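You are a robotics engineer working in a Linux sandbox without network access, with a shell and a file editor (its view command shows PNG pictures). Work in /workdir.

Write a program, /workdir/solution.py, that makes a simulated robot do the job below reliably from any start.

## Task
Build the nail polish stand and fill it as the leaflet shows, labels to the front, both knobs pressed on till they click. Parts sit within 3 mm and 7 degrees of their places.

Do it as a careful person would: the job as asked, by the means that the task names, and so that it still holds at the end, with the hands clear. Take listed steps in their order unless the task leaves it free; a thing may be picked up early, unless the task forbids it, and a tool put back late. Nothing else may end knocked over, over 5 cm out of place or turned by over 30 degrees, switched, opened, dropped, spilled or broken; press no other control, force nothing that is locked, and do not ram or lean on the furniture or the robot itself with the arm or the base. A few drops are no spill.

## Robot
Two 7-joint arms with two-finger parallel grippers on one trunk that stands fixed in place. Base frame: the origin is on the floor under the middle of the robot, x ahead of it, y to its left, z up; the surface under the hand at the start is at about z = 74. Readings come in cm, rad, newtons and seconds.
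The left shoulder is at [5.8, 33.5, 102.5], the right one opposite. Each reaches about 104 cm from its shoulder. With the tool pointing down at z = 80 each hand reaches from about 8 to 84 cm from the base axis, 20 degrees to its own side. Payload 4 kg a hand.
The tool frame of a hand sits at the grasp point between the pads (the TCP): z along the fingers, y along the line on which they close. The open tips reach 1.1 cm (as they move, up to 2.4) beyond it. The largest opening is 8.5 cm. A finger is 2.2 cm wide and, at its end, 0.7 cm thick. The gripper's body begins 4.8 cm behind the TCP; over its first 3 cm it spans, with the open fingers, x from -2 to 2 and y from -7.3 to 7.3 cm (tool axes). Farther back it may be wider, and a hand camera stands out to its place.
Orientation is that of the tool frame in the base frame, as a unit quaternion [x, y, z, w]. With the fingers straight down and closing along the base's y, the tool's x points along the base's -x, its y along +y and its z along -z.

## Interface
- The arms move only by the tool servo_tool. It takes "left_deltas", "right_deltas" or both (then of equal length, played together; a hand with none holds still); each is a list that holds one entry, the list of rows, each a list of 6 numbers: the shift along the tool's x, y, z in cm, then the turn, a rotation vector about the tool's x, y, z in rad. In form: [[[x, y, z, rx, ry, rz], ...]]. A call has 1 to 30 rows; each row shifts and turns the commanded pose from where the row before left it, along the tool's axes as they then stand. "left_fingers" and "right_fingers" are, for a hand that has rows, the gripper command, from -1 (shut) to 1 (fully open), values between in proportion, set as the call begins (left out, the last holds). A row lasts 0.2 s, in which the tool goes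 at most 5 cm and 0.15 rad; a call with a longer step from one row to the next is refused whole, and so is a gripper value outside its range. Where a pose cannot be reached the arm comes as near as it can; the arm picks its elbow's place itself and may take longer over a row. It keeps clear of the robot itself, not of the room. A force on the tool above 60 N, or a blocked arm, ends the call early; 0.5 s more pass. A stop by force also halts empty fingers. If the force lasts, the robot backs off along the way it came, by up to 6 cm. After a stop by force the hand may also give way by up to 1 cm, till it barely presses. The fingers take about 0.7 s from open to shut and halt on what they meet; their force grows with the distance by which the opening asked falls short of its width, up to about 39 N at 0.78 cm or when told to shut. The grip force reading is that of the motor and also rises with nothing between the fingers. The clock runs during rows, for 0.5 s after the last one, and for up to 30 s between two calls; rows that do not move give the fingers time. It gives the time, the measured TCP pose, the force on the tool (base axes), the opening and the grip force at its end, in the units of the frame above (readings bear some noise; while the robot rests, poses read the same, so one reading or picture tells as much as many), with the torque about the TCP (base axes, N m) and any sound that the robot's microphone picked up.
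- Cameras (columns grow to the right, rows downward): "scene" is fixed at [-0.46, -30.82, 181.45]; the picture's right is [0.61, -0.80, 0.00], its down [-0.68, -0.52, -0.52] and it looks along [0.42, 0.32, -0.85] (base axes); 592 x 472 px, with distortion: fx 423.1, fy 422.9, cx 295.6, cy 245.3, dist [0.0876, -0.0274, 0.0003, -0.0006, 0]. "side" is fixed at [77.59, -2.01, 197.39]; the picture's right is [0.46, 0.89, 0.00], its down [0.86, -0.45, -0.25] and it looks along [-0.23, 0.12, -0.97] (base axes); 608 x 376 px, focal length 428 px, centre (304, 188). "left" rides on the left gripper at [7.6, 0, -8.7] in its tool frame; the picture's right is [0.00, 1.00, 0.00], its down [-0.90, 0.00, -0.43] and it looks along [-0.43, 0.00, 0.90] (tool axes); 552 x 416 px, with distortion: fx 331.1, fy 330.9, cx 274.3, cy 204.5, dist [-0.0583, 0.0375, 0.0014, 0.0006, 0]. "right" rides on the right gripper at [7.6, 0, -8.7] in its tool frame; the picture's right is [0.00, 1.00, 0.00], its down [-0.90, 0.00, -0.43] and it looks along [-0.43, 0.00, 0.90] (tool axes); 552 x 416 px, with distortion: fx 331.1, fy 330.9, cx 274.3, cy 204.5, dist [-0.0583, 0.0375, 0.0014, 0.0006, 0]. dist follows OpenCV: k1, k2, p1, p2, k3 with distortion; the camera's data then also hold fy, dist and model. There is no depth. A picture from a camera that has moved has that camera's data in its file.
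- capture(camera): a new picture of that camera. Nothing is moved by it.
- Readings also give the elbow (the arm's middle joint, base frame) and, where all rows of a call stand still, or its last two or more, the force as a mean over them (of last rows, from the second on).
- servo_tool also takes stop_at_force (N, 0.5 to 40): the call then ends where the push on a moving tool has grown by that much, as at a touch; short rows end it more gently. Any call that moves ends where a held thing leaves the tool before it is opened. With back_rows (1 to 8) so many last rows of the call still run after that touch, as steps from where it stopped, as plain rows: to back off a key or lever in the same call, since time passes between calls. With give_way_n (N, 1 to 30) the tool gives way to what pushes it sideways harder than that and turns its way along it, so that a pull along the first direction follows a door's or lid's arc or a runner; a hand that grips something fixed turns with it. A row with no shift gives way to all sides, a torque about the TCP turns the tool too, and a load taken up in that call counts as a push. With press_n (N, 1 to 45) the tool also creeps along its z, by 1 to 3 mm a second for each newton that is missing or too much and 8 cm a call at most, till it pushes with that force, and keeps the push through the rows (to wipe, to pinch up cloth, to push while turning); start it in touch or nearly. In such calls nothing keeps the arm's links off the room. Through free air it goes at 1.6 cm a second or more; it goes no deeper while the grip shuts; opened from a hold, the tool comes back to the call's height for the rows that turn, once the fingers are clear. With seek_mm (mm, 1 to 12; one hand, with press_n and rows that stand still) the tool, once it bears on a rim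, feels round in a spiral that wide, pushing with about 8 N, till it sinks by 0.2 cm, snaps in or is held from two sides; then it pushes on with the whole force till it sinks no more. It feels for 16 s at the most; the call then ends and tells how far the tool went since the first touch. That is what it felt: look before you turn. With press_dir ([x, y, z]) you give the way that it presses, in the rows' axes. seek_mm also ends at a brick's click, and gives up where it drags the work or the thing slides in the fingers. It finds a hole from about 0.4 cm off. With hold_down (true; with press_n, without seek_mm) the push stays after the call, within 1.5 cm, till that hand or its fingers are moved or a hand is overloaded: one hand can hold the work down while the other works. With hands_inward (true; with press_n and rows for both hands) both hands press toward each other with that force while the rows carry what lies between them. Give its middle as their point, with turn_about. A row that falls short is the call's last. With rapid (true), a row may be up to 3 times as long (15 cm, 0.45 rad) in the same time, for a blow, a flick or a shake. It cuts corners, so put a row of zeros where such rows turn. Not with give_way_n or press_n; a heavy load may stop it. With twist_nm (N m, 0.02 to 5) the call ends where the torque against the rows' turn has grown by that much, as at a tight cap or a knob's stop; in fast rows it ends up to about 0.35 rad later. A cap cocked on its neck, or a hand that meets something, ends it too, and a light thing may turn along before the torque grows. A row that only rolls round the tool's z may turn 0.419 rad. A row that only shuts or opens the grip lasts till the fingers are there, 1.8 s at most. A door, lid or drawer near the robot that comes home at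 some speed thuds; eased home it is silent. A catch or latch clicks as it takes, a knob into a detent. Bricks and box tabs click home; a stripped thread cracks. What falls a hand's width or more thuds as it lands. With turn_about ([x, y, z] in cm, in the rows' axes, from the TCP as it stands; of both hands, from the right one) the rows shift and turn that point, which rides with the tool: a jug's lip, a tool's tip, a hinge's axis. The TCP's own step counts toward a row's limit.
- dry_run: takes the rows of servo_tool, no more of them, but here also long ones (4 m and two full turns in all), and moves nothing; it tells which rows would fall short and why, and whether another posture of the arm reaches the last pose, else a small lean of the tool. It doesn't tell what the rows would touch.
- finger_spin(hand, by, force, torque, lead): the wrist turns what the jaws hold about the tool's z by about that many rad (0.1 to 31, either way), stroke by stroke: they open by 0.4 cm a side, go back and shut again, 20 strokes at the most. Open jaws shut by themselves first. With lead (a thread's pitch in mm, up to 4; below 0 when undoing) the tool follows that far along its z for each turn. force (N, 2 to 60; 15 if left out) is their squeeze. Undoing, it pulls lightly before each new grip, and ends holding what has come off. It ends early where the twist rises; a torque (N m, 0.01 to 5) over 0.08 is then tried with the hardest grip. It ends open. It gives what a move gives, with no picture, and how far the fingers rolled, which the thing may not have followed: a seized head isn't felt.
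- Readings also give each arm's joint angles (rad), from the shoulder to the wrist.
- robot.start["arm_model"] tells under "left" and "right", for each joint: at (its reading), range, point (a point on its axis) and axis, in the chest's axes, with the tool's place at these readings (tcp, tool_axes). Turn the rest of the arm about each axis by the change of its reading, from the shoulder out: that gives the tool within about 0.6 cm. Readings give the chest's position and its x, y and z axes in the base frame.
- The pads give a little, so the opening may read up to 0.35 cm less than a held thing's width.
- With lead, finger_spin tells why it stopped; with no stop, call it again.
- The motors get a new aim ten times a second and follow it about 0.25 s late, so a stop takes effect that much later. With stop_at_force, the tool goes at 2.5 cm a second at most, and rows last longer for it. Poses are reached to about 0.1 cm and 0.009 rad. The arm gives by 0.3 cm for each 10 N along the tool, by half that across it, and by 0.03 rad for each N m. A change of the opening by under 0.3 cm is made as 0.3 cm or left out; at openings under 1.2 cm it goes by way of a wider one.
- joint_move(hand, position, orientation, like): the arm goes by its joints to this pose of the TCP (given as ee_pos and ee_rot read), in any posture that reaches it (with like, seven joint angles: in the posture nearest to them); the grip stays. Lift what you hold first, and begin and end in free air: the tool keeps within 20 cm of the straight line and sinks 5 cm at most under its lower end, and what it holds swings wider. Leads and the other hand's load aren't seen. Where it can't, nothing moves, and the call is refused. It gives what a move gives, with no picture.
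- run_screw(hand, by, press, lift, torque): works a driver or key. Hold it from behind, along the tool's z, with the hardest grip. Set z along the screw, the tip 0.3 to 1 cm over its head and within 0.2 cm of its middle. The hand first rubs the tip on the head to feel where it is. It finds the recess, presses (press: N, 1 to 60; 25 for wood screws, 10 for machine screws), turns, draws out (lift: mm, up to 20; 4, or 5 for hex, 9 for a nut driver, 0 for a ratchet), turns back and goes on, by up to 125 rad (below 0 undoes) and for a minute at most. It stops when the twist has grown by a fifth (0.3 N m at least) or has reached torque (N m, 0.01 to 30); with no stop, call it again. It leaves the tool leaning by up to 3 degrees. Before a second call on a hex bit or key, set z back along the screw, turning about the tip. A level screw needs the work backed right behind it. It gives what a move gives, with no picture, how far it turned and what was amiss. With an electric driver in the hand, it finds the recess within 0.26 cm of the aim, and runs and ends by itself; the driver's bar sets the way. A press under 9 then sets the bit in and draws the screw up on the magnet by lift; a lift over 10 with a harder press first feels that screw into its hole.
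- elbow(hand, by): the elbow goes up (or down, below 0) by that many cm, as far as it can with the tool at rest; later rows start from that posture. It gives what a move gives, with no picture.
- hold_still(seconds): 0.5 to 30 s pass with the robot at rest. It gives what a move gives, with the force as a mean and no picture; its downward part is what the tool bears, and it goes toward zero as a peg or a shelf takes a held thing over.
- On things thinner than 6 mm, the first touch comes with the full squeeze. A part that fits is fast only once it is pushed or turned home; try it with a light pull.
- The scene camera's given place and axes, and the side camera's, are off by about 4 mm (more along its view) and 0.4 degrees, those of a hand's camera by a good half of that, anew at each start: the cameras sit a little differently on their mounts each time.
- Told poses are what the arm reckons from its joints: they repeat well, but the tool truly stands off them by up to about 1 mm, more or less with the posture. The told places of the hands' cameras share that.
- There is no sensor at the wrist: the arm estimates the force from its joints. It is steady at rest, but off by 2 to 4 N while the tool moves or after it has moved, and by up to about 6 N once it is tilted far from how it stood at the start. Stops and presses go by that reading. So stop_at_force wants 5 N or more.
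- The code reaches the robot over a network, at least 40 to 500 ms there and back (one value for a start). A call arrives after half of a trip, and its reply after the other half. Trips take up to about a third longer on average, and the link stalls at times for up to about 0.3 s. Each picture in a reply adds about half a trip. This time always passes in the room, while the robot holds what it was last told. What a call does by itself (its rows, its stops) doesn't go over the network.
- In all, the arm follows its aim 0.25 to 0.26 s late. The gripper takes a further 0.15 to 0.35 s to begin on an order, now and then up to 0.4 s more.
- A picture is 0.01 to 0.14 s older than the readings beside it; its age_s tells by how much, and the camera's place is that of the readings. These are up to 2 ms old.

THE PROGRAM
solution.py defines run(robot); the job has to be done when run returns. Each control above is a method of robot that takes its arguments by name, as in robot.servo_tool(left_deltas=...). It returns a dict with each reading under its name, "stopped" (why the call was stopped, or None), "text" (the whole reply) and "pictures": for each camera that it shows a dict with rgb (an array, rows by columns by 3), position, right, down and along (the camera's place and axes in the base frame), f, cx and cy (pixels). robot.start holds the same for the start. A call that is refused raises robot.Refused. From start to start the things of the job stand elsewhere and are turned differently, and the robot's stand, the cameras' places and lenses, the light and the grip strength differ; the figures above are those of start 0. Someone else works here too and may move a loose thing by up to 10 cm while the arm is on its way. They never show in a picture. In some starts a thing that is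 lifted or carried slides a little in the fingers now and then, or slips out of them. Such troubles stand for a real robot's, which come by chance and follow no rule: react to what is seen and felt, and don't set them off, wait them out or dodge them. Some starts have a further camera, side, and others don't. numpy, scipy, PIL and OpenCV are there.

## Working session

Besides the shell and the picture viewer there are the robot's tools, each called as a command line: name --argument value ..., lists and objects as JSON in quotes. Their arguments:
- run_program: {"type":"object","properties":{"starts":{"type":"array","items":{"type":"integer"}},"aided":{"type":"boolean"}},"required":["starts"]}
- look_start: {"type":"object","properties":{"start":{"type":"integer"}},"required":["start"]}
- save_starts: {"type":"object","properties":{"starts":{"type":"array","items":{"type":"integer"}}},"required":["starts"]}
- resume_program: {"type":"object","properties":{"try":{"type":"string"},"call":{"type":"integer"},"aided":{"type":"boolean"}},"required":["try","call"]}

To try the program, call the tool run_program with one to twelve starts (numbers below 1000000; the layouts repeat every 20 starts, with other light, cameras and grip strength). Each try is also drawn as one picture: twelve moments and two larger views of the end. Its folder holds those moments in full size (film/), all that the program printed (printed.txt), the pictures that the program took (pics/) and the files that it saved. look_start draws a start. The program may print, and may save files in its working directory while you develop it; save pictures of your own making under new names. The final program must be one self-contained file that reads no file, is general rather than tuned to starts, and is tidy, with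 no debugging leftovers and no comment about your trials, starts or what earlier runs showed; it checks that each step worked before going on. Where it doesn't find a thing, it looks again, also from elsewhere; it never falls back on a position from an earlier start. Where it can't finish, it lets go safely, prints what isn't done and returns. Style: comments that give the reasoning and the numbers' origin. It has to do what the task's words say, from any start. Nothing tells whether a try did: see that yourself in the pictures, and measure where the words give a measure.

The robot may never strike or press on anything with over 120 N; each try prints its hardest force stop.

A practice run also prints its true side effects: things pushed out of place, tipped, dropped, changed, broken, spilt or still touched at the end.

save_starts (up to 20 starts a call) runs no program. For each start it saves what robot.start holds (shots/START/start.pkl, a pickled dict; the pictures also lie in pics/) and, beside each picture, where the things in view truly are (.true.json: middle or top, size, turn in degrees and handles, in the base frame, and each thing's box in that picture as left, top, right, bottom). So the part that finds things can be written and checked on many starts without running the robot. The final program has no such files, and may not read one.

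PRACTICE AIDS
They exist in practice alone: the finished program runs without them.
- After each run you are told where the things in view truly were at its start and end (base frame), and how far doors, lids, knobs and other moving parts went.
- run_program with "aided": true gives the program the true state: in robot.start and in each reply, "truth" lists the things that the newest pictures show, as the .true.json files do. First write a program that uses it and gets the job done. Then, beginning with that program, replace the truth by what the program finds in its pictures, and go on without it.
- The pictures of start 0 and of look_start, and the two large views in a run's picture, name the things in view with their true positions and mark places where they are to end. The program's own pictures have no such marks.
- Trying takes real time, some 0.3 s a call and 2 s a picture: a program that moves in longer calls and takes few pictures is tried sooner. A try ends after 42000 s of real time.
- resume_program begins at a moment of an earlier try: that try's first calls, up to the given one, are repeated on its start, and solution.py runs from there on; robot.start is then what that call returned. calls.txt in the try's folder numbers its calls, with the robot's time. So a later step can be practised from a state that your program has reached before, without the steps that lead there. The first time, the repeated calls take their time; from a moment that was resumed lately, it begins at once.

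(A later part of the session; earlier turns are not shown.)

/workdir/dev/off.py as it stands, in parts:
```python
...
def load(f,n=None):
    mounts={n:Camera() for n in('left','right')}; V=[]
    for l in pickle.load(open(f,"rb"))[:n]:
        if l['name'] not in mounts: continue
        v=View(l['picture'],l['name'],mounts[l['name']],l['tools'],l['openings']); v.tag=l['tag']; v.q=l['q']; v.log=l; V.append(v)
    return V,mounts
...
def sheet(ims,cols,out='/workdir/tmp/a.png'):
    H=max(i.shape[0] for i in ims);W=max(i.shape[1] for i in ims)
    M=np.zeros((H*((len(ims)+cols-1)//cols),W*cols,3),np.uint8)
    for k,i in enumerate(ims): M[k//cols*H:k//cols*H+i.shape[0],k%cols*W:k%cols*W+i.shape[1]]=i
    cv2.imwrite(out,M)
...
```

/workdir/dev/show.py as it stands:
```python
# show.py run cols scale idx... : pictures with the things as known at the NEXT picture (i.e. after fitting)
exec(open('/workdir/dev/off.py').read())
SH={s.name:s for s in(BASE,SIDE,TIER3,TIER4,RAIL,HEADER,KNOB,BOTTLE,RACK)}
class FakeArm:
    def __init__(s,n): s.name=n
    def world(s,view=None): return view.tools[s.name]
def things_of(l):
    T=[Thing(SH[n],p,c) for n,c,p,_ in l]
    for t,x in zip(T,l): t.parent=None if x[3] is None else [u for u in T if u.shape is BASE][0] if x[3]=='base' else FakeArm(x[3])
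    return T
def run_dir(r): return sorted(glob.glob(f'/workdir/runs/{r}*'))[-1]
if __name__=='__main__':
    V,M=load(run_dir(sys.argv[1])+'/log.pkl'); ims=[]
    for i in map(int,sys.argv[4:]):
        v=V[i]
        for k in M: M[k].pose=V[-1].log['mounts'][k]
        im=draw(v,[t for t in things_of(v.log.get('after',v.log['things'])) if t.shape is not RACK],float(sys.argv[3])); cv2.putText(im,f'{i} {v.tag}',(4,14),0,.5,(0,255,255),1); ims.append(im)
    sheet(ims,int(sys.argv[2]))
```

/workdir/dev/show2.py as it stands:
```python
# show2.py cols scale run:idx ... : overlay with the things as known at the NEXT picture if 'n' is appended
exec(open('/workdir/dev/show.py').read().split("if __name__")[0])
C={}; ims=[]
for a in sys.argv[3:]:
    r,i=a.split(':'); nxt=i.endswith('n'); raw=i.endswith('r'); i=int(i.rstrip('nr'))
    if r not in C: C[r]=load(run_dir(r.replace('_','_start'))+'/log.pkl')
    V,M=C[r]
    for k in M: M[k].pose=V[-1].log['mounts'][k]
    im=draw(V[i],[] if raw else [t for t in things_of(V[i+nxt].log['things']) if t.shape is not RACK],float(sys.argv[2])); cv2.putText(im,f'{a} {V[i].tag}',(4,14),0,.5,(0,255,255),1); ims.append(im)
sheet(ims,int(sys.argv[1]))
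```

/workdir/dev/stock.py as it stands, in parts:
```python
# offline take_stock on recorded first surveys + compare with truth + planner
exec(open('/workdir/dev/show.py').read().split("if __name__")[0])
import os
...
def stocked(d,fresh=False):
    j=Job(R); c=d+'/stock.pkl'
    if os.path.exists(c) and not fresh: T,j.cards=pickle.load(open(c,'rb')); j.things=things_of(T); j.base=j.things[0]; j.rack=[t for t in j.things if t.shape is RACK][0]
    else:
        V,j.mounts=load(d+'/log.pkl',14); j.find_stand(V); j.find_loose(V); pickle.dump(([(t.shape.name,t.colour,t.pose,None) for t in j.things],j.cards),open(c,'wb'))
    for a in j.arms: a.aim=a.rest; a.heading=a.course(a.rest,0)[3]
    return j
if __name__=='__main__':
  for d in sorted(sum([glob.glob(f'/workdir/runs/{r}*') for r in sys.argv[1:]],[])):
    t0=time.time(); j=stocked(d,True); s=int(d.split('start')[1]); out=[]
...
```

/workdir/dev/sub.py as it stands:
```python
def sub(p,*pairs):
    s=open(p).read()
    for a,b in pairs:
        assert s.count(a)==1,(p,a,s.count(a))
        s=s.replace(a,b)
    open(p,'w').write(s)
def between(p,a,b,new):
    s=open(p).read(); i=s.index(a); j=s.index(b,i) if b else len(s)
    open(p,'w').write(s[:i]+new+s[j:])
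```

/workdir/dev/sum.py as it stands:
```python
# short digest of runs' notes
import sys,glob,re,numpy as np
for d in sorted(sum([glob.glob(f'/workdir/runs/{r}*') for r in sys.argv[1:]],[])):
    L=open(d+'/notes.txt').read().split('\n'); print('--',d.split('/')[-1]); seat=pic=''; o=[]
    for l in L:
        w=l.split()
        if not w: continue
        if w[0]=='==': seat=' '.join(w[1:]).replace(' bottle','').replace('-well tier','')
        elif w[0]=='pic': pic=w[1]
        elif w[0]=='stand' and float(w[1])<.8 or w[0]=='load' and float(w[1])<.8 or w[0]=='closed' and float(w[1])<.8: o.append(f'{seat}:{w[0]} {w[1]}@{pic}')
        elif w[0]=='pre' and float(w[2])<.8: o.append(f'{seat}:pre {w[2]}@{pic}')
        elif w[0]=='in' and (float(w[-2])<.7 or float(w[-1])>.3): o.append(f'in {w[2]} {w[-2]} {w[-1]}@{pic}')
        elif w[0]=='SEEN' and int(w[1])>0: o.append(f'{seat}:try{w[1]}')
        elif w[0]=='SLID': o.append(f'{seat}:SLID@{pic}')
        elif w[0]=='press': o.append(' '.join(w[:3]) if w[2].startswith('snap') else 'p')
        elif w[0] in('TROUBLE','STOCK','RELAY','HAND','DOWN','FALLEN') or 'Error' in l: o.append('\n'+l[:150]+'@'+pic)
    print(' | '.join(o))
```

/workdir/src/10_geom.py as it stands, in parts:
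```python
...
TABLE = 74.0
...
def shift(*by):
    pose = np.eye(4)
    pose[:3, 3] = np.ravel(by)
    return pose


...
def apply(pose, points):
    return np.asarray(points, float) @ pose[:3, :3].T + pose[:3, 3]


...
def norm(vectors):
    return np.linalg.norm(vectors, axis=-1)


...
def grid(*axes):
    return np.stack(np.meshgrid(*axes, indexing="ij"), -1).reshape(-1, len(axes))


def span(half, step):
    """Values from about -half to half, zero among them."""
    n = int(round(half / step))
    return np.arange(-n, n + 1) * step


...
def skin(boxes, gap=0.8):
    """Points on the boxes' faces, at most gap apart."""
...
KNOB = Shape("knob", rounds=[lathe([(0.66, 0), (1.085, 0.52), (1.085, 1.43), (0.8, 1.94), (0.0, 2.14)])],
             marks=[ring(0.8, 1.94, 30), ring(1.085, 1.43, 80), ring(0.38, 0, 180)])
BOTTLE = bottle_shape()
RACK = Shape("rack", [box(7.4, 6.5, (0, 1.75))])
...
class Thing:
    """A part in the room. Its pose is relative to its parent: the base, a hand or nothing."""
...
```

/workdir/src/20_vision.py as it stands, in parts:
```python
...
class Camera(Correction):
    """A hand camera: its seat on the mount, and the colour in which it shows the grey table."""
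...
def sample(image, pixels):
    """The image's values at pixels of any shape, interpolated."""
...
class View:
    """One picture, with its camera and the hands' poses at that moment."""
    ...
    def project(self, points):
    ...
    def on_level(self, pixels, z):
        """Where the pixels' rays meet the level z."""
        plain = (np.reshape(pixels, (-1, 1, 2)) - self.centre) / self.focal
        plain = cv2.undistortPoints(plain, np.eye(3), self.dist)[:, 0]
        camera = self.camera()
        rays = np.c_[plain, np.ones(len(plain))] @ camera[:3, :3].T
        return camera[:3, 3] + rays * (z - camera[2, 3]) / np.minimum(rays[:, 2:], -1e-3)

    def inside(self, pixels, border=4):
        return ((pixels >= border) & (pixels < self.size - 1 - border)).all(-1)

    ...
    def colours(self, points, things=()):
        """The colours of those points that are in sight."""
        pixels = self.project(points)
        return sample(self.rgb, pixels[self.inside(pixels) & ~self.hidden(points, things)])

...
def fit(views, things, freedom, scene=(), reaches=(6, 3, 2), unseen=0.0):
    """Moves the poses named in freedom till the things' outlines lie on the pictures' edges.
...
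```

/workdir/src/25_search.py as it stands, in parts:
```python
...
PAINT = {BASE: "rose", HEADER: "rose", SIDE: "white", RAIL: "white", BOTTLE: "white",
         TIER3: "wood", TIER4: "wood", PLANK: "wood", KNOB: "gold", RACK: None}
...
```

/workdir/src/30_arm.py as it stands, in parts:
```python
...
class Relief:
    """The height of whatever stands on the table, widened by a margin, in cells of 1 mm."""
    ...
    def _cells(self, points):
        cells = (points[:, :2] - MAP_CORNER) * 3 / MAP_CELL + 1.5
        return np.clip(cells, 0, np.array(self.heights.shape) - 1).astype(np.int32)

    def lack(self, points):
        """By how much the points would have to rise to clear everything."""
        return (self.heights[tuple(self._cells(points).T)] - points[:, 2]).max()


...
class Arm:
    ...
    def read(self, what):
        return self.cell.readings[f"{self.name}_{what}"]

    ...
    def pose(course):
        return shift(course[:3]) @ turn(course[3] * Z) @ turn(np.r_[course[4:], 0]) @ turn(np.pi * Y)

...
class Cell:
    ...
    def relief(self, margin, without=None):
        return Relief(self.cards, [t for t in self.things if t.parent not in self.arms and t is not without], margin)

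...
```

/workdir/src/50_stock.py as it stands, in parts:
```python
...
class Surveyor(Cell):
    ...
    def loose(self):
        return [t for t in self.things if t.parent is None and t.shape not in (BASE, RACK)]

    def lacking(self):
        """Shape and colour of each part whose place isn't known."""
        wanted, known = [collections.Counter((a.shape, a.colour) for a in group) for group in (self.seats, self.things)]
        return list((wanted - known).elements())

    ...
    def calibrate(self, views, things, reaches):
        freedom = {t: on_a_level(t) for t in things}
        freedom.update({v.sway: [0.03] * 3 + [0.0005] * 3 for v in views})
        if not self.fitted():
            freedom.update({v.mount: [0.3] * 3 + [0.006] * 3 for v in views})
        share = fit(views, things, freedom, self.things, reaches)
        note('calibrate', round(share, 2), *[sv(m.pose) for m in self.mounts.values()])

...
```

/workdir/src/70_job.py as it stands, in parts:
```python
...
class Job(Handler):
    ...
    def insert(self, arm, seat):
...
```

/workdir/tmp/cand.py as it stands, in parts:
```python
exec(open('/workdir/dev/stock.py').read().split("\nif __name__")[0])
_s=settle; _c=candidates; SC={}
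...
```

run_program --starts '[56,68,75,78]' --aided true

```text
start 56: the program ran to its end; ended at 841 s after 416 calls; force stops 0; side effects: none; picture: runs/018_start56/film.png
truly, at the start (base frame, cm): stand base middle [56.3, 5.8, 74.6], turned 174.0 degrees; stepped side middle [51.6, 27.8, 85.4], turned -89.0 degrees; stepped side middle [51.5, 31.8, 85.4], turned -89.0 degrees; back rail middle [51.3, 36.3, 77.0], turned 1.0 degrees; header sign middle [47.6, 52.9, 75.7], turned 10.0 degrees; three-well tier middle [46.5, -18.0, 74.7], turned -93.0 degrees; sealed polish middle [36.8, -30.1, 77.8], turned 27.0 degrees; sealed polish middle [37.3, -18.2, 77.8], turned 1.0 degrees; sealed polish middle [31.4, -7.0, 77.8], turned 76.0 degrees; four-well tier middle [62.2, -18.5, 74.7], turned -90.0 degrees; sealed polish middle [37.2, 4.8, 77.8], turned -101.0 degrees; sealed polish middle [30.3, 4.7, 77.8], turned -91.0 degrees; sealed polish middle [40.0, -24.3, 77.8], turned -119.0 degrees; sealed polish middle [37.9, -7.9, 77.8], turned -64.0 degrees; three-well tier middle [55.3, -19.0, 74.7], turned -93.0 degrees; sealed polish middle [34.9, -1.9, 77.8], turned -72.0 degrees
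truly, at the end (base frame, cm): stand base middle [56.3, 5.8, 74.6], turned 174.0 degrees; stepped side middle [46.9, 6.6, 84.8], turned 174.0 degrees; stepped side middle [65.8, 4.5, 84.8], turned 173.0 degrees; back rail middle [55.6, -0.6, 85.2], turned -6.0 degrees; header sign middle [50.9, 21.9, 74.8], turned 0.0 degrees; three-well tier middle [57.0, 12.0, 78.1], turned 174.0 degrees; sealed polish middle [40.2, -13.3, 75.3], turned 110.0 degrees; sealed polish middle [50.1, -35.4, 75.3], turned -131.0 degrees; sealed polish middle [40.9, 6.5, 75.6], turned -6.0 degrees; four-well tier middle [56.5, 7.4, 81.1], turned -6.0 degrees; sealed polish middle [63.5, 6.6, 84.8], turned 174.0 degrees; sealed polish middle [57.1, 8.4, 85.6], turned 148.0 degrees; sealed polish middle [48.0, 14.3, 80.1], turned -88.0 degrees; sealed polish middle [33.7, -9.8, 75.3], turned -66.0 degrees; three-well tier middle [56.0, 2.8, 84.1], turned -6.0 degrees; sealed polish middle [60.6, 2.4, 87.8], turned 174.0 degrees

start 68: the program ran to its end; ended at 774 s after 387 calls; force stops 0; side effects: none; picture: runs/018_start68/film.png
truly, at the start (base frame, cm): stand base middle [54.1, 5.9, 74.6], turned -91.0 degrees; stepped side middle [55.1, 23.7, 85.4], turned -77.0 degrees; stepped side middle [54.2, 27.6, 85.4], turned -77.0 degrees; back rail middle [53.0, 31.9, 77.0], turned 13.0 degrees; header sign middle [43.3, 46.4, 75.7], turned -8.0 degrees; three-well tier middle [47.1, -24.1, 74.7], turned -97.0 degrees; sealed polish middle [33.0, -35.7, 77.8], turned 64.0 degrees; sealed polish middle [40.3, -27.3, 77.8], turned -90.0 degrees; sealed polish middle [30.1, -2.6, 77.8], turned -99.0 degrees; four-well tier middle [63.3, -24.5, 74.7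], turned -86.0 degrees; sealed polish middle [32.0, -11.6, 77.8], turned -71.0 degrees; sealed polish middle [36.9, -13.1, 77.8], turned -99.0 degrees; sealed polish middle [35.5, -30.5, 77.8], turned 113.0 degrees; sealed polish middle [31.3, -24.3, 77.8], turned -77.0 degrees; three-well tier middle [55.9, -21.6, 74.7], turned -91.0 degrees; sealed polish middle [35.3, -0.7, 77.8], turned -115.0 degrees
truly, at the end (base frame, cm): stand base middle [54.1, 5.9, 74.6], turned -91.0 degrees; stepped side middle [54.2, -3.6, 84.8], turned -91.0 degrees; stepped side middle [54.4, 15.4, 84.8], turned -91.0 degrees; back rail middle [60.5, 5.8, 85.2], turned 89.0 degrees; header sign middle [49.5, 41.9, 74.8], turned -3.0 degrees; three-well tier middle [57.2, 5.9, 84.1], turned -91.0 degrees; sealed polish middle [31.3, -10.7, 75.3], turned 55.0 degrees; sealed polish middle [41.4, -20.2, 75.3], turned 59.0 degrees; sealed polish middle [30.1, -2.6, 77.8], turned -100.0 degrees; four-well tier middle [52.6, 6.0, 81.1], turned -91.0 degrees; sealed polish middle [52.7, 12.9, 84.8], turned -90.0 degrees; sealed polish middle [40.1, -8.8, 75.3], turned 138.0 degrees; sealed polish middle [39.5, -13.8, 75.3], turned 56.0 degrees; sealed polish middle [43.1, -8.3, 77.1], turned -42.0 degrees; three-well tier middle [48.0, 6.0, 78.1], turned -91.0 degrees; sealed polish middle [57.1, 10.5, 87.8], turned -91.0 degrees

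start 75: the program ran to its end; ended at 428 s after 203 calls; force stops 0; side effects: none; picture: runs/018_start75/film.png
truly, at the start (base frame, cm): stand base middle [48.9, 2.4, 74.6], turned -97.0 degrees; stepped side middle [51.2, 21.9, 85.4], turned -86.0 degrees; stepped side middle [50.9, 25.9, 85.4], turned -86.0 degrees; back rail middle [50.4, 30.3, 77.0], turned 4.0 degrees; header sign middle [51.6, 41.6, 75.7], turned 15.0 degrees; three-well tier middle [40.5, -23.8, 74.7], turned -98.0 degrees; sealed polish middle [30.1, -37.2, 77.8], turned -119.0 degrees; sealed polish middle [33.1, -23.8, 77.8], turned -98.0 degrees; sealed polish middle [25.7, -14.3, 77.8], turned -114.0 degrees; four-well tier middle [58.7, -23.8, 74.7], turned -83.0 degrees; sealed polish middle [33.8, -13.0, 77.8], turned -84.0 degrees; sealed polish middle [25.5, -7.7, 77.8], turned -85.0 degrees; sealed polish middle [32.8, -32.3, 77.8], turned -80.0 degrees; sealed polish middle [27.2, -27.6, 77.8], turned -96.0 degrees; three-well tier middle [49.6, -23.8, 74.7], turned -86.0 degrees; sealed polish middle [28.3, 3.5, 77.8], turned -89.0 degrees
truly, at the end (base frame, cm): stand base middle [48.9, 2.4, 74.6], turned -97.0 degrees; stepped side middle [48.3, 9.3, 77.5], turned -8.0 degrees; stepped side middle [50.7, 28.4, 85.2], turned -86.0 degrees; back rail middle [50.4, 30.4, 77.0], turned 4.0 degrees; header sign middle [55.1, 3.5, 76.9], turned 82.0 degrees; three-well tier middle [49.6, 1.3, 77.9], turned -96.0 degrees; sealed polish middle [30.1, -37.2, 77.8], turned -119.0 degrees; sealed polish middle [33.1, -23.8, 77.8], turned -98.0 degrees; sealed polish middle [25.7, -14.3, 77.8], turned -114.0 degrees; four-well tier middle [53.4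, -14.9, 77.5], turned -88.0 degrees; sealed polish middle [33.8, -13.0, 77.8], turned -84.0 degrees; sealed polish middle [25.5, -7.7, 77.8], turned -85.0 degrees; sealed polish middle [32.8, -32.3, 77.8], turned -80.0 degrees; sealed polish middle [27.2, -27.6, 77.8], turned -96.0 degrees; three-well tier middle [40.5, 3.4, 76.6], turned -94.0 degrees; sealed polish middle [28.3, 3.5, 77.8], turned -89.0 degrees

start 78: the program ran to its end; ended at 400 s after 199 calls; force stops 0; side effects: none; picture: runs/018_start78/film.png
truly, at the start (base frame, cm): stand base middle [47.9, 5.7, 74.6], turned -90.0 degrees; stepped side middle [55.4, 23.6, 85.4], turned -73.0 degrees; stepped side middle [54.2, 27.4, 85.4], turned -73.0 degrees; back rail middle [52.7, 31.7, 77.0], turned 17.0 degrees; header sign middle [47.3, 45.7, 75.7], turned 162.0 degrees; three-well tier middle [41.1, -26.7, 74.7], turned -98.0 degrees; sealed polish middle [26.8, -29.6, 77.8], turned -69.0 degrees; sealed polish middle [33.2, -24.0, 77.8], turned -112.0 degrees; sealed polish middle [26.0, -12.8, 77.8], turned -150.0 degrees; four-well tier middle [61.2, -24.3, 74.7], turned -89.0 degrees; sealed polish middle [42.7, -10.1, 77.8], turned -62.0 degrees; sealed polish middle [29.4, -1.8, 77.8], turned -116.0 degrees; sealed polish middle [31.4, -37.3, 77.8], turned -38.0 degrees; sealed polish middle [32.2, -32.4, 77.8], turned -82.0 degrees; three-well tier middle [50.4, -33.1, 74.7], turned 84.0 degrees; sealed polish middle [33.9, 0.5, 77.8], turned -91.0 degrees
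truly, at the end (base frame, cm): stand base middle [47.9, 5.7, 74.6], turned -90.0 degrees; stepped side middle [63.7, 9.3, 77.3], turned -164.0 degrees; stepped side middle [64.3, 20.3, 76.1], turned -163.0 degrees; back rail middle [49.3, 4.3, 75.6], turned 84.0 degrees; header sign middle [54.9, 4.0, 76.9], turned 84.0 degrees; three-well tier middle [41.7, -26.8, 74.7], turned -98.0 degrees; sealed polish middle [26.8, -29.6, 77.8], turned -69.0 degrees; sealed polish middle [33.2, -24.0, 77.8], turned -112.0 degrees; sealed polish middle [26.0, -12.8, 77.8], turned -150.0 degrees; four-well tier middle [56.6, -14.6, 75.4], turned -101.0 degrees; sealed polish middle [42.7, -10.1, 77.8], turned -62.0 degrees; sealed polish middle [29.4, -1.8, 77.8], turned -116.0 degrees; sealed polish middle [31.4, -37.3, 77.8], turned -38.0 degrees; sealed polish middle [32.2, -32.4, 77.8], turned -82.0 degrees; three-well tier middle [49.1, -39.8, 74.7], turned 83.0 degrees; sealed polish middle [33.9, 0.5, 77.8], turned -91.0 degrees
```

```bash
cd /workdir && python3 dev/sum.py 018 | cut -c1-400 | grep -v "slipped out" | head -90; for d in runs/018*; do grep -c pic $d/notes.txt; done
```

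```text
-- 018_start56

STOCK 69.3 21 []@13 | 
FALLEN forced knob [44.366 13.699 85.346]@45 | 
FALLEN forced knob [35.888 34.472 77.566]@47 | 
FALLEN forced header [51.501 27.704 88.293]@49 | 
FALLEN forced grey bottle [42.948 -9.201 90.805]@56 | 
FALLEN forced black bottle [ 44.002  -2.820 101.679]@58 | 
TROUBLE the held thing left the tool@58 | 
FALLEN forced blue bottle [55.996  8.335 90.474]@65 | 
FALLEN forced purple bottle [53.911  7.989 89.868]@67 | 
TROUBLE the held thing left the tool@67 | pink:pre 0.22@68 | 
TROUBLE the pink bottle is not where it was@68 | 
FALLEN forced red bottle [ 46.098 -14.422  88.732]@70 | 
FALLEN forced orange bottle [43.620 -8.053 95.406]@72 | 
FALLEN forced yellow bottle [41.332  2.797 93.400]@74 | 
STOCK@74
-- 018_start68

STOCK 70.7 21 []@13 | side:load 0.73@21 | side:SLID@21 | three:load 0.69@27 | three:SLID@27 | 
FALLEN forced knob [37.366 23.307 79.807]@45 | 
FALLEN forced knob [50.980 32.479 81.795]@47 | 
FALLEN forced header [50.955 28.496 92.197]@49 | 
FALLEN forced grey bottle [ 38.402 -16.565  85.429]@56 | 
FALLEN forced black bottle [47.115 -4.647 90.210]@58 | 
FALLEN forced blue bottle [43.975 -2.615 85.516]@65 | 
FALLEN forced purple bottle [ 43.546 -12.708  87.984]@67 | 
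FALLEN forced pink bottle [45.517 -7.361 86.953]@69 | 
FALLEN forced red bottle [40.607 -9.494 84.605]@71 | 
FALLEN forced orange bottle [ 41.780 -18.937  82.236]@73 | 
FALLEN forced yellow bottle [30.118 -2.615 80.242]@75 | 
TROUBLE the held thing left the tool@75 | 
STOCK@75
-- 018_start75

STOCK 68.9 21 []@13 | 
FALLEN forced knob [45.277 24.188 89.431]@15 | 
FALLEN forced knob [41.365  5.857 89.112]@17 | 
FALLEN forced header [54.838  4.716 99.935]@19 | 
FALLEN forced side [50.261 16.289 89.031]@21 | 
FALLEN forced side [50.878 25.999 89.015]@23 | 
FALLEN forced three-well tier [41.208  3.434 82.193]@25 | 
FALLEN forced four-well tier [ 54.717 -15.829  80.246]@27 | 
FALLEN forced three-well tier [48.327 -2.871 86.316]@29 | 
TROUBLE the fingers missed the back rail@30 | 
STOCK@30
-- 018_start78

STOCK 65.1 21 []@13 | 
FALLEN forced knob [51.344 17.923 95.934]@15 | 
FALLEN forced knob [50.756  0.543 95.234]@17 | 
FALLEN forced header [53.065 11.226 98.397]@19 | 
FALLEN forced side [53.550 18.030 89.047]@21 | 
FALLEN forced side [52.633 24.786 88.957]@23 | 
FALLEN forced three-well tier [ 41.081 -26.675  78.501]@25 | 
FALLEN forced four-well tier [ 58.513 -19.390  78.812]@27 | 
TROUBLE the three-well tier is not where it was@28 | 
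FALLEN forced back rail [52.495 10.101 90.188]@30 | 
STOCK@30
89
90
45
45
```

```bash
cd /workdir && python3 dev/show2.py 3 1 018_56:77r 018_56:79r 018_56:83r 018_68:78r 018_68:77r 018_68:84r 018_75:33r 018_75:32r 018_78:33r
```

```text
(no output)
```

View /workdir/tmp/a.png

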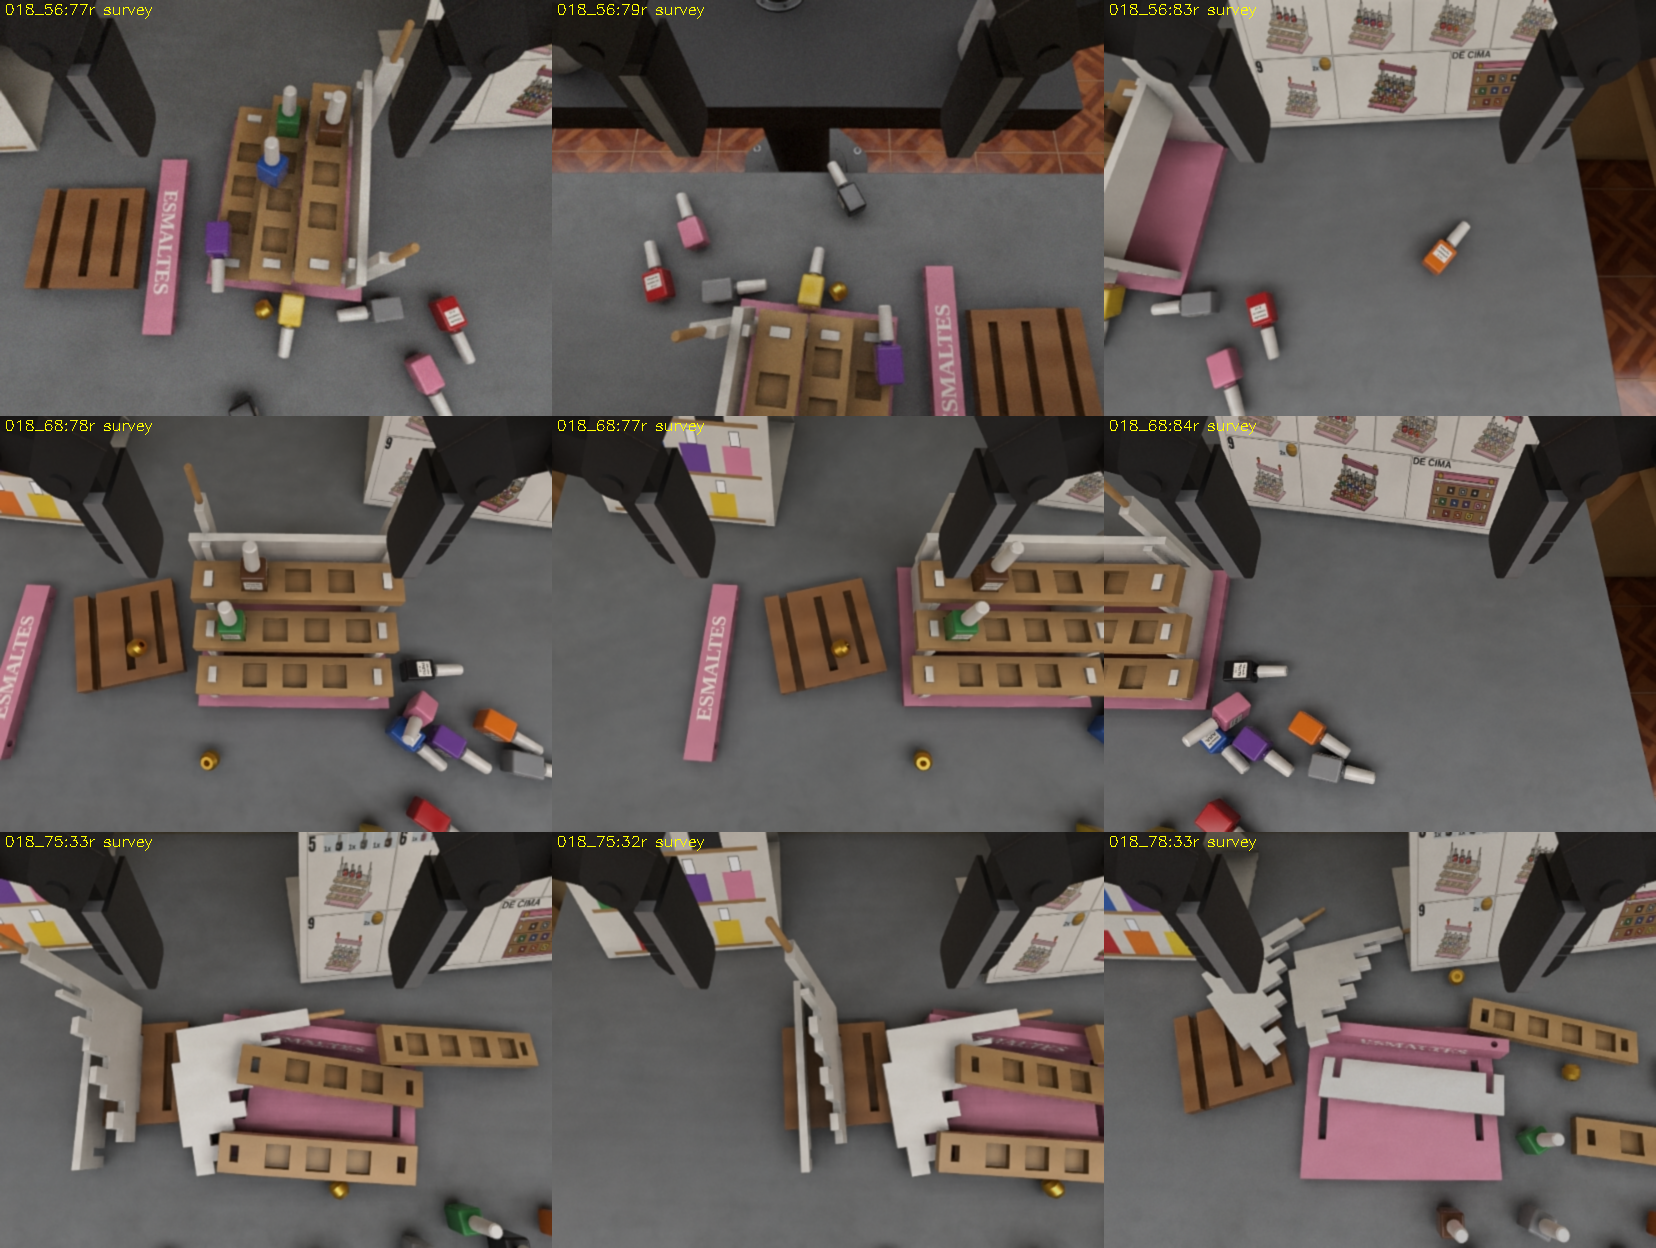

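```bash
cd /workdir
cat > src/35_fallen.py <<'E'


# ---------------------------------------------------------------- searching for what has fallen

def floor_map(view, relief):
    """The height at which each pixel's ray meets the relief."""
    pixels = grid(*[np.arange(1, n, 3) for n in view.size[::-1]])[:, ::-1]
    rays = np.linspace(view.on_level(pixels, TABLE), view.on_level(pixels, TABLE + 24), 80).reshape(-1, 3)
    heights = np.where(relief.at(rays) >= rays[:, 2] - 0.01, rays[:, 2], 0).reshape(80, -1).max(0)
    return cv2.resize(heights.reshape(-1, (view.size[0] + 1) // 3), view.size, interpolation=cv2.INTER_NEAREST)


class Votes:
    """Tells for any points how well the pictures agree on a colour there that nothing known accounts for."""

    def __init__(self, views, colour, known, cards):
        relief, tents, self.layers = Relief(cards, known, 0.1), Relief(cards, [], 0.3), {}
        for view in views:
            mask = view.mask(colour, [t for t in known if PAINT[t.shape] == colour])
            mask[floor_map(view, tents) > TABLE + 0.1] = 0
            self.layers[view] = np.dstack([cv2.GaussianBlur(mask, (0, 0), 1.5), floor_map(view, relief)]).astype(np.float32)

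    def __call__(self, points):
        yes, seen = np.zeros((2, *points.shape[:-1]))
        for view, layers in self.layers.items():
            if view.inside(view.project(points.reshape(-1, 3)[::101])).any():
                pixels = view.project(points)
                shown, free, floor = np.moveaxis(sample(layers, pixels), -1, 0) * view.inside(pixels)
                yes += shown
                seen += np.where(points[..., 2] > floor - 0.3, free, shown)
        return yes / (seen + 1)


def probes(shape, colour):
    """Points just under a part's surface, by their colour."""
    if shape is BOTTLE:
        return {"white": grid([0], [0], np.linspace(4.4, 7.3, 6)), colour: grid((-1, 1), (-1, 1), (0.4, 3.2))}
    if shape is KNOB:
        return {"gold": KNOB.middle + 0.7 * np.vstack([np.eye(3), -np.eye(3)])}
    points = skin(shape.flat_boxes + [[0.15], [-0.15]], 1.5)
    return {PAINT[shape]: points[np.linspace(0, len(points) - 1, 60).astype(int)]}


def climb(shape, points, votes, seed, rng):
    """Poses through the seed that put the most points on their colours: (score, pose), the best first."""
    first = next(iter(points.values())) - shape.middle
    turns = Rotation.random(3000, random_state=rng)
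    places = seed - turns.apply(first[rng.integers(len(first), size=3000)])
    turns, scores = turns.as_matrix(), np.zeros(3000)
    for step in np.geomspace(0.25, 0.03, 120):
        size = step * rng.random((len(places), 1))
        new_places = places + shape.radius / 2 * size * rng.normal(size=places.shape)
        new_turns = turns @ Rotation.from_rotvec(size * SWING[shape] * rng.normal(size=places.shape)).as_matrix()
        new = 0
        for colour, local in points.items():
            world = (local - shape.middle) @ new_turns.transpose(0, 2, 1) + new_places[:, None]
            new = new + (votes[colour](world) * (world[..., 2] > TABLE)).mean(1) / len(points)
        better = new > scores
        places[better], turns[better], scores[better] = new_places[better], new_turns[better], new[better]
        keep = np.argsort(-scores)[:max(40, int(0.85 * len(scores)))]
        places, turns, scores = places[keep], turns[keep], scores[keep]
    return [(s, shift(p) @ linalg.block_diag(t, 1) @ shift(-shape.middle)) for s, p, t in zip(scores, places, turns)]

SWING = {s: s.radius / np.sqrt(s.radius ** 2 - (s.high - s.middle) ** 2) for s in PAINT}
E
python3 - <<'E'
import sys; sys.path.insert(0,'/workdir/dev')
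from sub import *
sub('/workdir/src/30_arm.py',('''    def lack(self, points):
        """By how much the points would have to rise to clear everything."""
        return (self.heights[tuple(self._cells(points).T)] - points[:, 2]).max()
''','''    def at(self, points):
        return self.heights[tuple(self._cells(points).T)]

    def lack(self, points):
        """By how much the points would have to rise to clear everything."""
        return (self.at(points) - points[:, 2]).max()
'''))
E
cat > dev/fallen.py <<'E'
# offline: the state before the last survey of a run + that survey
exec(open('/workdir/dev/stock.py').read().split("if __name__=='__main__':\n  for")[0])
def scene_of(r,first=None):
    d=run_dir(r.replace('_','_start')); j=stocked(d); j.laid=[Thing(t.shape,t.pose) for t in j.things]
    L=pickle.load(open(d+'/log.pkl','rb')); L=L[first:first+14] if first else L[-14:]
    j.mounts={n:Camera() for n in('left','right')}; V=[]
    for l in L:
        v=View(l['picture'],l['name'],j.mounts[l['name']],l['tools'],l['openings']); v.log=l; V.append(v)
    for k in j.mounts: j.mounts[k].pose=L[0]['mounts'][k]
    j.things=things_of([x for x in L[0]['things'] if x[3] in(None,'base')]); j.base=j.things[0]; j.rack=[t for t in j.things if t.shape is RACK][0]
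    for t in j.things:
        if t.parent is not None: min(j.seats,key=lambda s:norm(s.pose[:3,3]-t.pose[:3,3])).thing=t
    return j,V
E
cat > tmp/t1.py <<'E'
exec(open('/workdir/dev/fallen.py').read())
ims=[]
for r,cols in (('018_56',('white','gold','rose')),('018_68',('white','gold','rose')),('018_78',('white','gold','wood'))):
    j,V=scene_of(r)
    print([(str(t),round(fit(V,[t],{},j.things,(2,)),2)) for t in j.loose()],[(s.name,c) for s,c in j.lacking()])
    for c in cols:
        t0=time.time(); vo=Votes(V,c,j.things,j.cards); t1=time.time()
        ax=np.arange(14,90,.6),np.arange(-76,76,.6),np.arange(74.6,98,.8)
        S=np.stack([vo(grid(ax[0],ax[1],[z])).reshape(len(ax[0]),-1) for z in ax[2]],-1)
        print(c,t1-t0,time.time()-t1)
        im=cv2.applyColorMap((S.max(-1)*255).astype(np.uint8),cv2.COLORMAP_JET)[::-1,::-1]; ims.append(cv2.resize(im,None,fx=2,fy=2,interpolation=0))
sheet(ims,3)
E
python3 tmp/t1.py
```

```text
[('pink bottle', np.float64(0.14))] [('bottle', 'grey'), ('bottle', 'black'), ('bottle', 'blue'), ('bottle', 'purple'), ('bottle', 'red'), ('bottle', 'orange'), ('bottle', 'yellow'), ('header', None), ('knob', None), ('knob', None)]
white 4.0296196937561035 1.3549096584320068
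gold 3.563908100128174 1.2613625526428223
rose 3.6111538410186768 1.4879226684570312
[] [('bottle', 'grey'), ('bottle', 'black'), ('bottle', 'blue'), ('bottle', 'purple'), ('bottle', 'pink'), ('bottle', 'red'), ('bottle', 'orange'), ('bottle', 'yellow'), ('header', None), ('knob', None), ('knob', None)]
white 3.065314292907715 1.1312081813812256
gold 2.793185234069824 1.1853601932525635
rose 4.309748649597168 1.4120121002197266
[('three-well tier', np.float64(0.26)), ('black bottle', np.float64(0.95)), ('orange bottle', np.float64(0.93)), ('green bottle', np.float64(0.9)), ('brown bottle', np.float64(0.92)), ('blue bottle', np.float64(0.9)), ('pink bottle', np.float64(0.93)), ('red bottle', np.float64(0.86)), ('purple bottle', np.float64(0.87)), ('yellow bottle', np.float64(0.86)), ('grey bottle', np.float64(0.79))] [('side', None), ('side', None), ('three-well tier', None), ('four-well tier', None), ('back rail', None), ('header', None), ('knob', None), ('knob', None)]
white 5.719706058502197 2.0726122856140137
gold 5.819397687911987 2.2792084217071533
wood 6.535583972930908 1.7214736938476562
```

View /workdir/tmp/a.png

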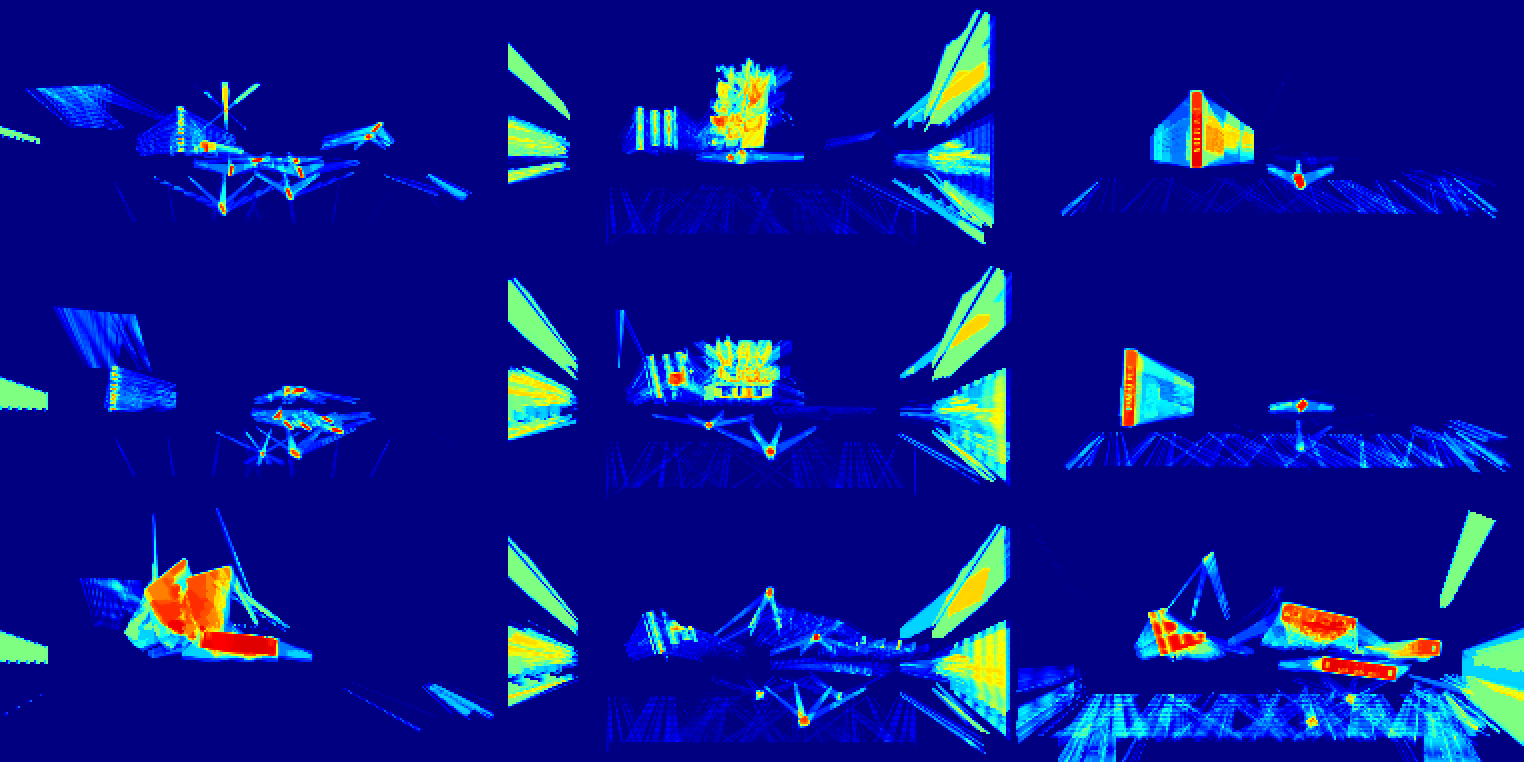

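```bash
cd /workdir && cat > tmp/t2.py <<'E'
exec(open('/workdir/dev/fallen.py').read())
def px(v,t,things):
    P=t.shape.skin if t.shape not in(KNOB,BOTTLE) else KNOB.middle+grid(*[span(.5,.25)]*3) if t.shape is KNOB else grid(span(.8,.4),span(.8,.4),(.6,3.2))
    P=t.shape.middle+(P-t.shape.middle)*.9
    return v.colours(apply(t.world(v),P),[u for u in things if u is not t])
C={}
for r in ('011_0','012_21','012_22','013_29','013_30','013_34','018_56','018_68','016_25'):
    d=run_dir(r.replace('_','_start')); j=stocked(d); L=pickle.load(open(d+'/log.pkl','rb')); V,M=load(d+'/log.pkl',14)
    j.mounts=M; j.calibrate(V,j.things[:8],(6,3,2))
    S=[(j,V)]+([scene_of(r)] if r[:3]=='018' else [])
    for j,V in S:
      for t in j.things:
        k=t.colour or (t.shape.name if t.shape in(RACK,KNOB) else PAINT[t.shape])
        for v in V: C.setdefault(k,[]).append(px(v,t,j.things))
C={k:np.vstack(v) for k,v in C.items()}; pickle.dump(C,open('tmp/cols.pkl','wb'))
im=np.zeros((700,1400,3),np.uint8); rng=np.random.default_rng(0)
for k,c in (('wood',(120,200,255)),('rack',(0,0,255)),('rose',(255,0,255)),('knob',(0,255,0)),('yellow',(0,255,255)),('orange',(0,128,255)),('brown',(255,128,0)),('pink',(255,255,255))):
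    c3=C[k][rng.permutation(len(C[k]))[:3000]]+1; print(k,np.percentile(c3,[10,50,90],axis=0).round(0).tolist())
    for r,g,b in c3:
        cv2.circle(im,(int(g/r*700),int(b/r*700)),0,c,-1); cv2.circle(im,(700+int(r*3),int(b/g*500)),0,c,-1)
cv2.imwrite('tmp/a.png',im)
E
python3 tmp/t2.py
```

```text
wood [[95.0, 72.0, 47.0], [148.0, 115.0, 76.0], [162.0, 128.0, 88.0]]
rack [[55.0, 38.0, 25.0], [83.0, 59.0, 41.0], [120.0, 82.0, 56.0]]
rose [[128.0, 83.0, 94.0], [181.0, 117.0, 134.0], [195.0, 127.0, 146.0]]
knob [[105.0, 72.0, 19.0], [146.0, 109.0, 34.0], [214.0, 195.0, 104.0]]
yellow [[97.0, 77.0, 22.0], [129.0, 109.0, 51.0], [165.0, 143.0, 101.0]]
orange [[113.0, 57.0, 21.0], [136.0, 80.0, 38.0], [172.0, 134.0, 121.0]]
brown [[52.0, 34.0, 23.0], [77.0, 55.0, 43.0], [145.0, 134.0, 126.0]]
pink [[82.0, 53.0, 59.0], [128.0, 86.0, 93.0], [161.0, 119.0, 125.0]]
```

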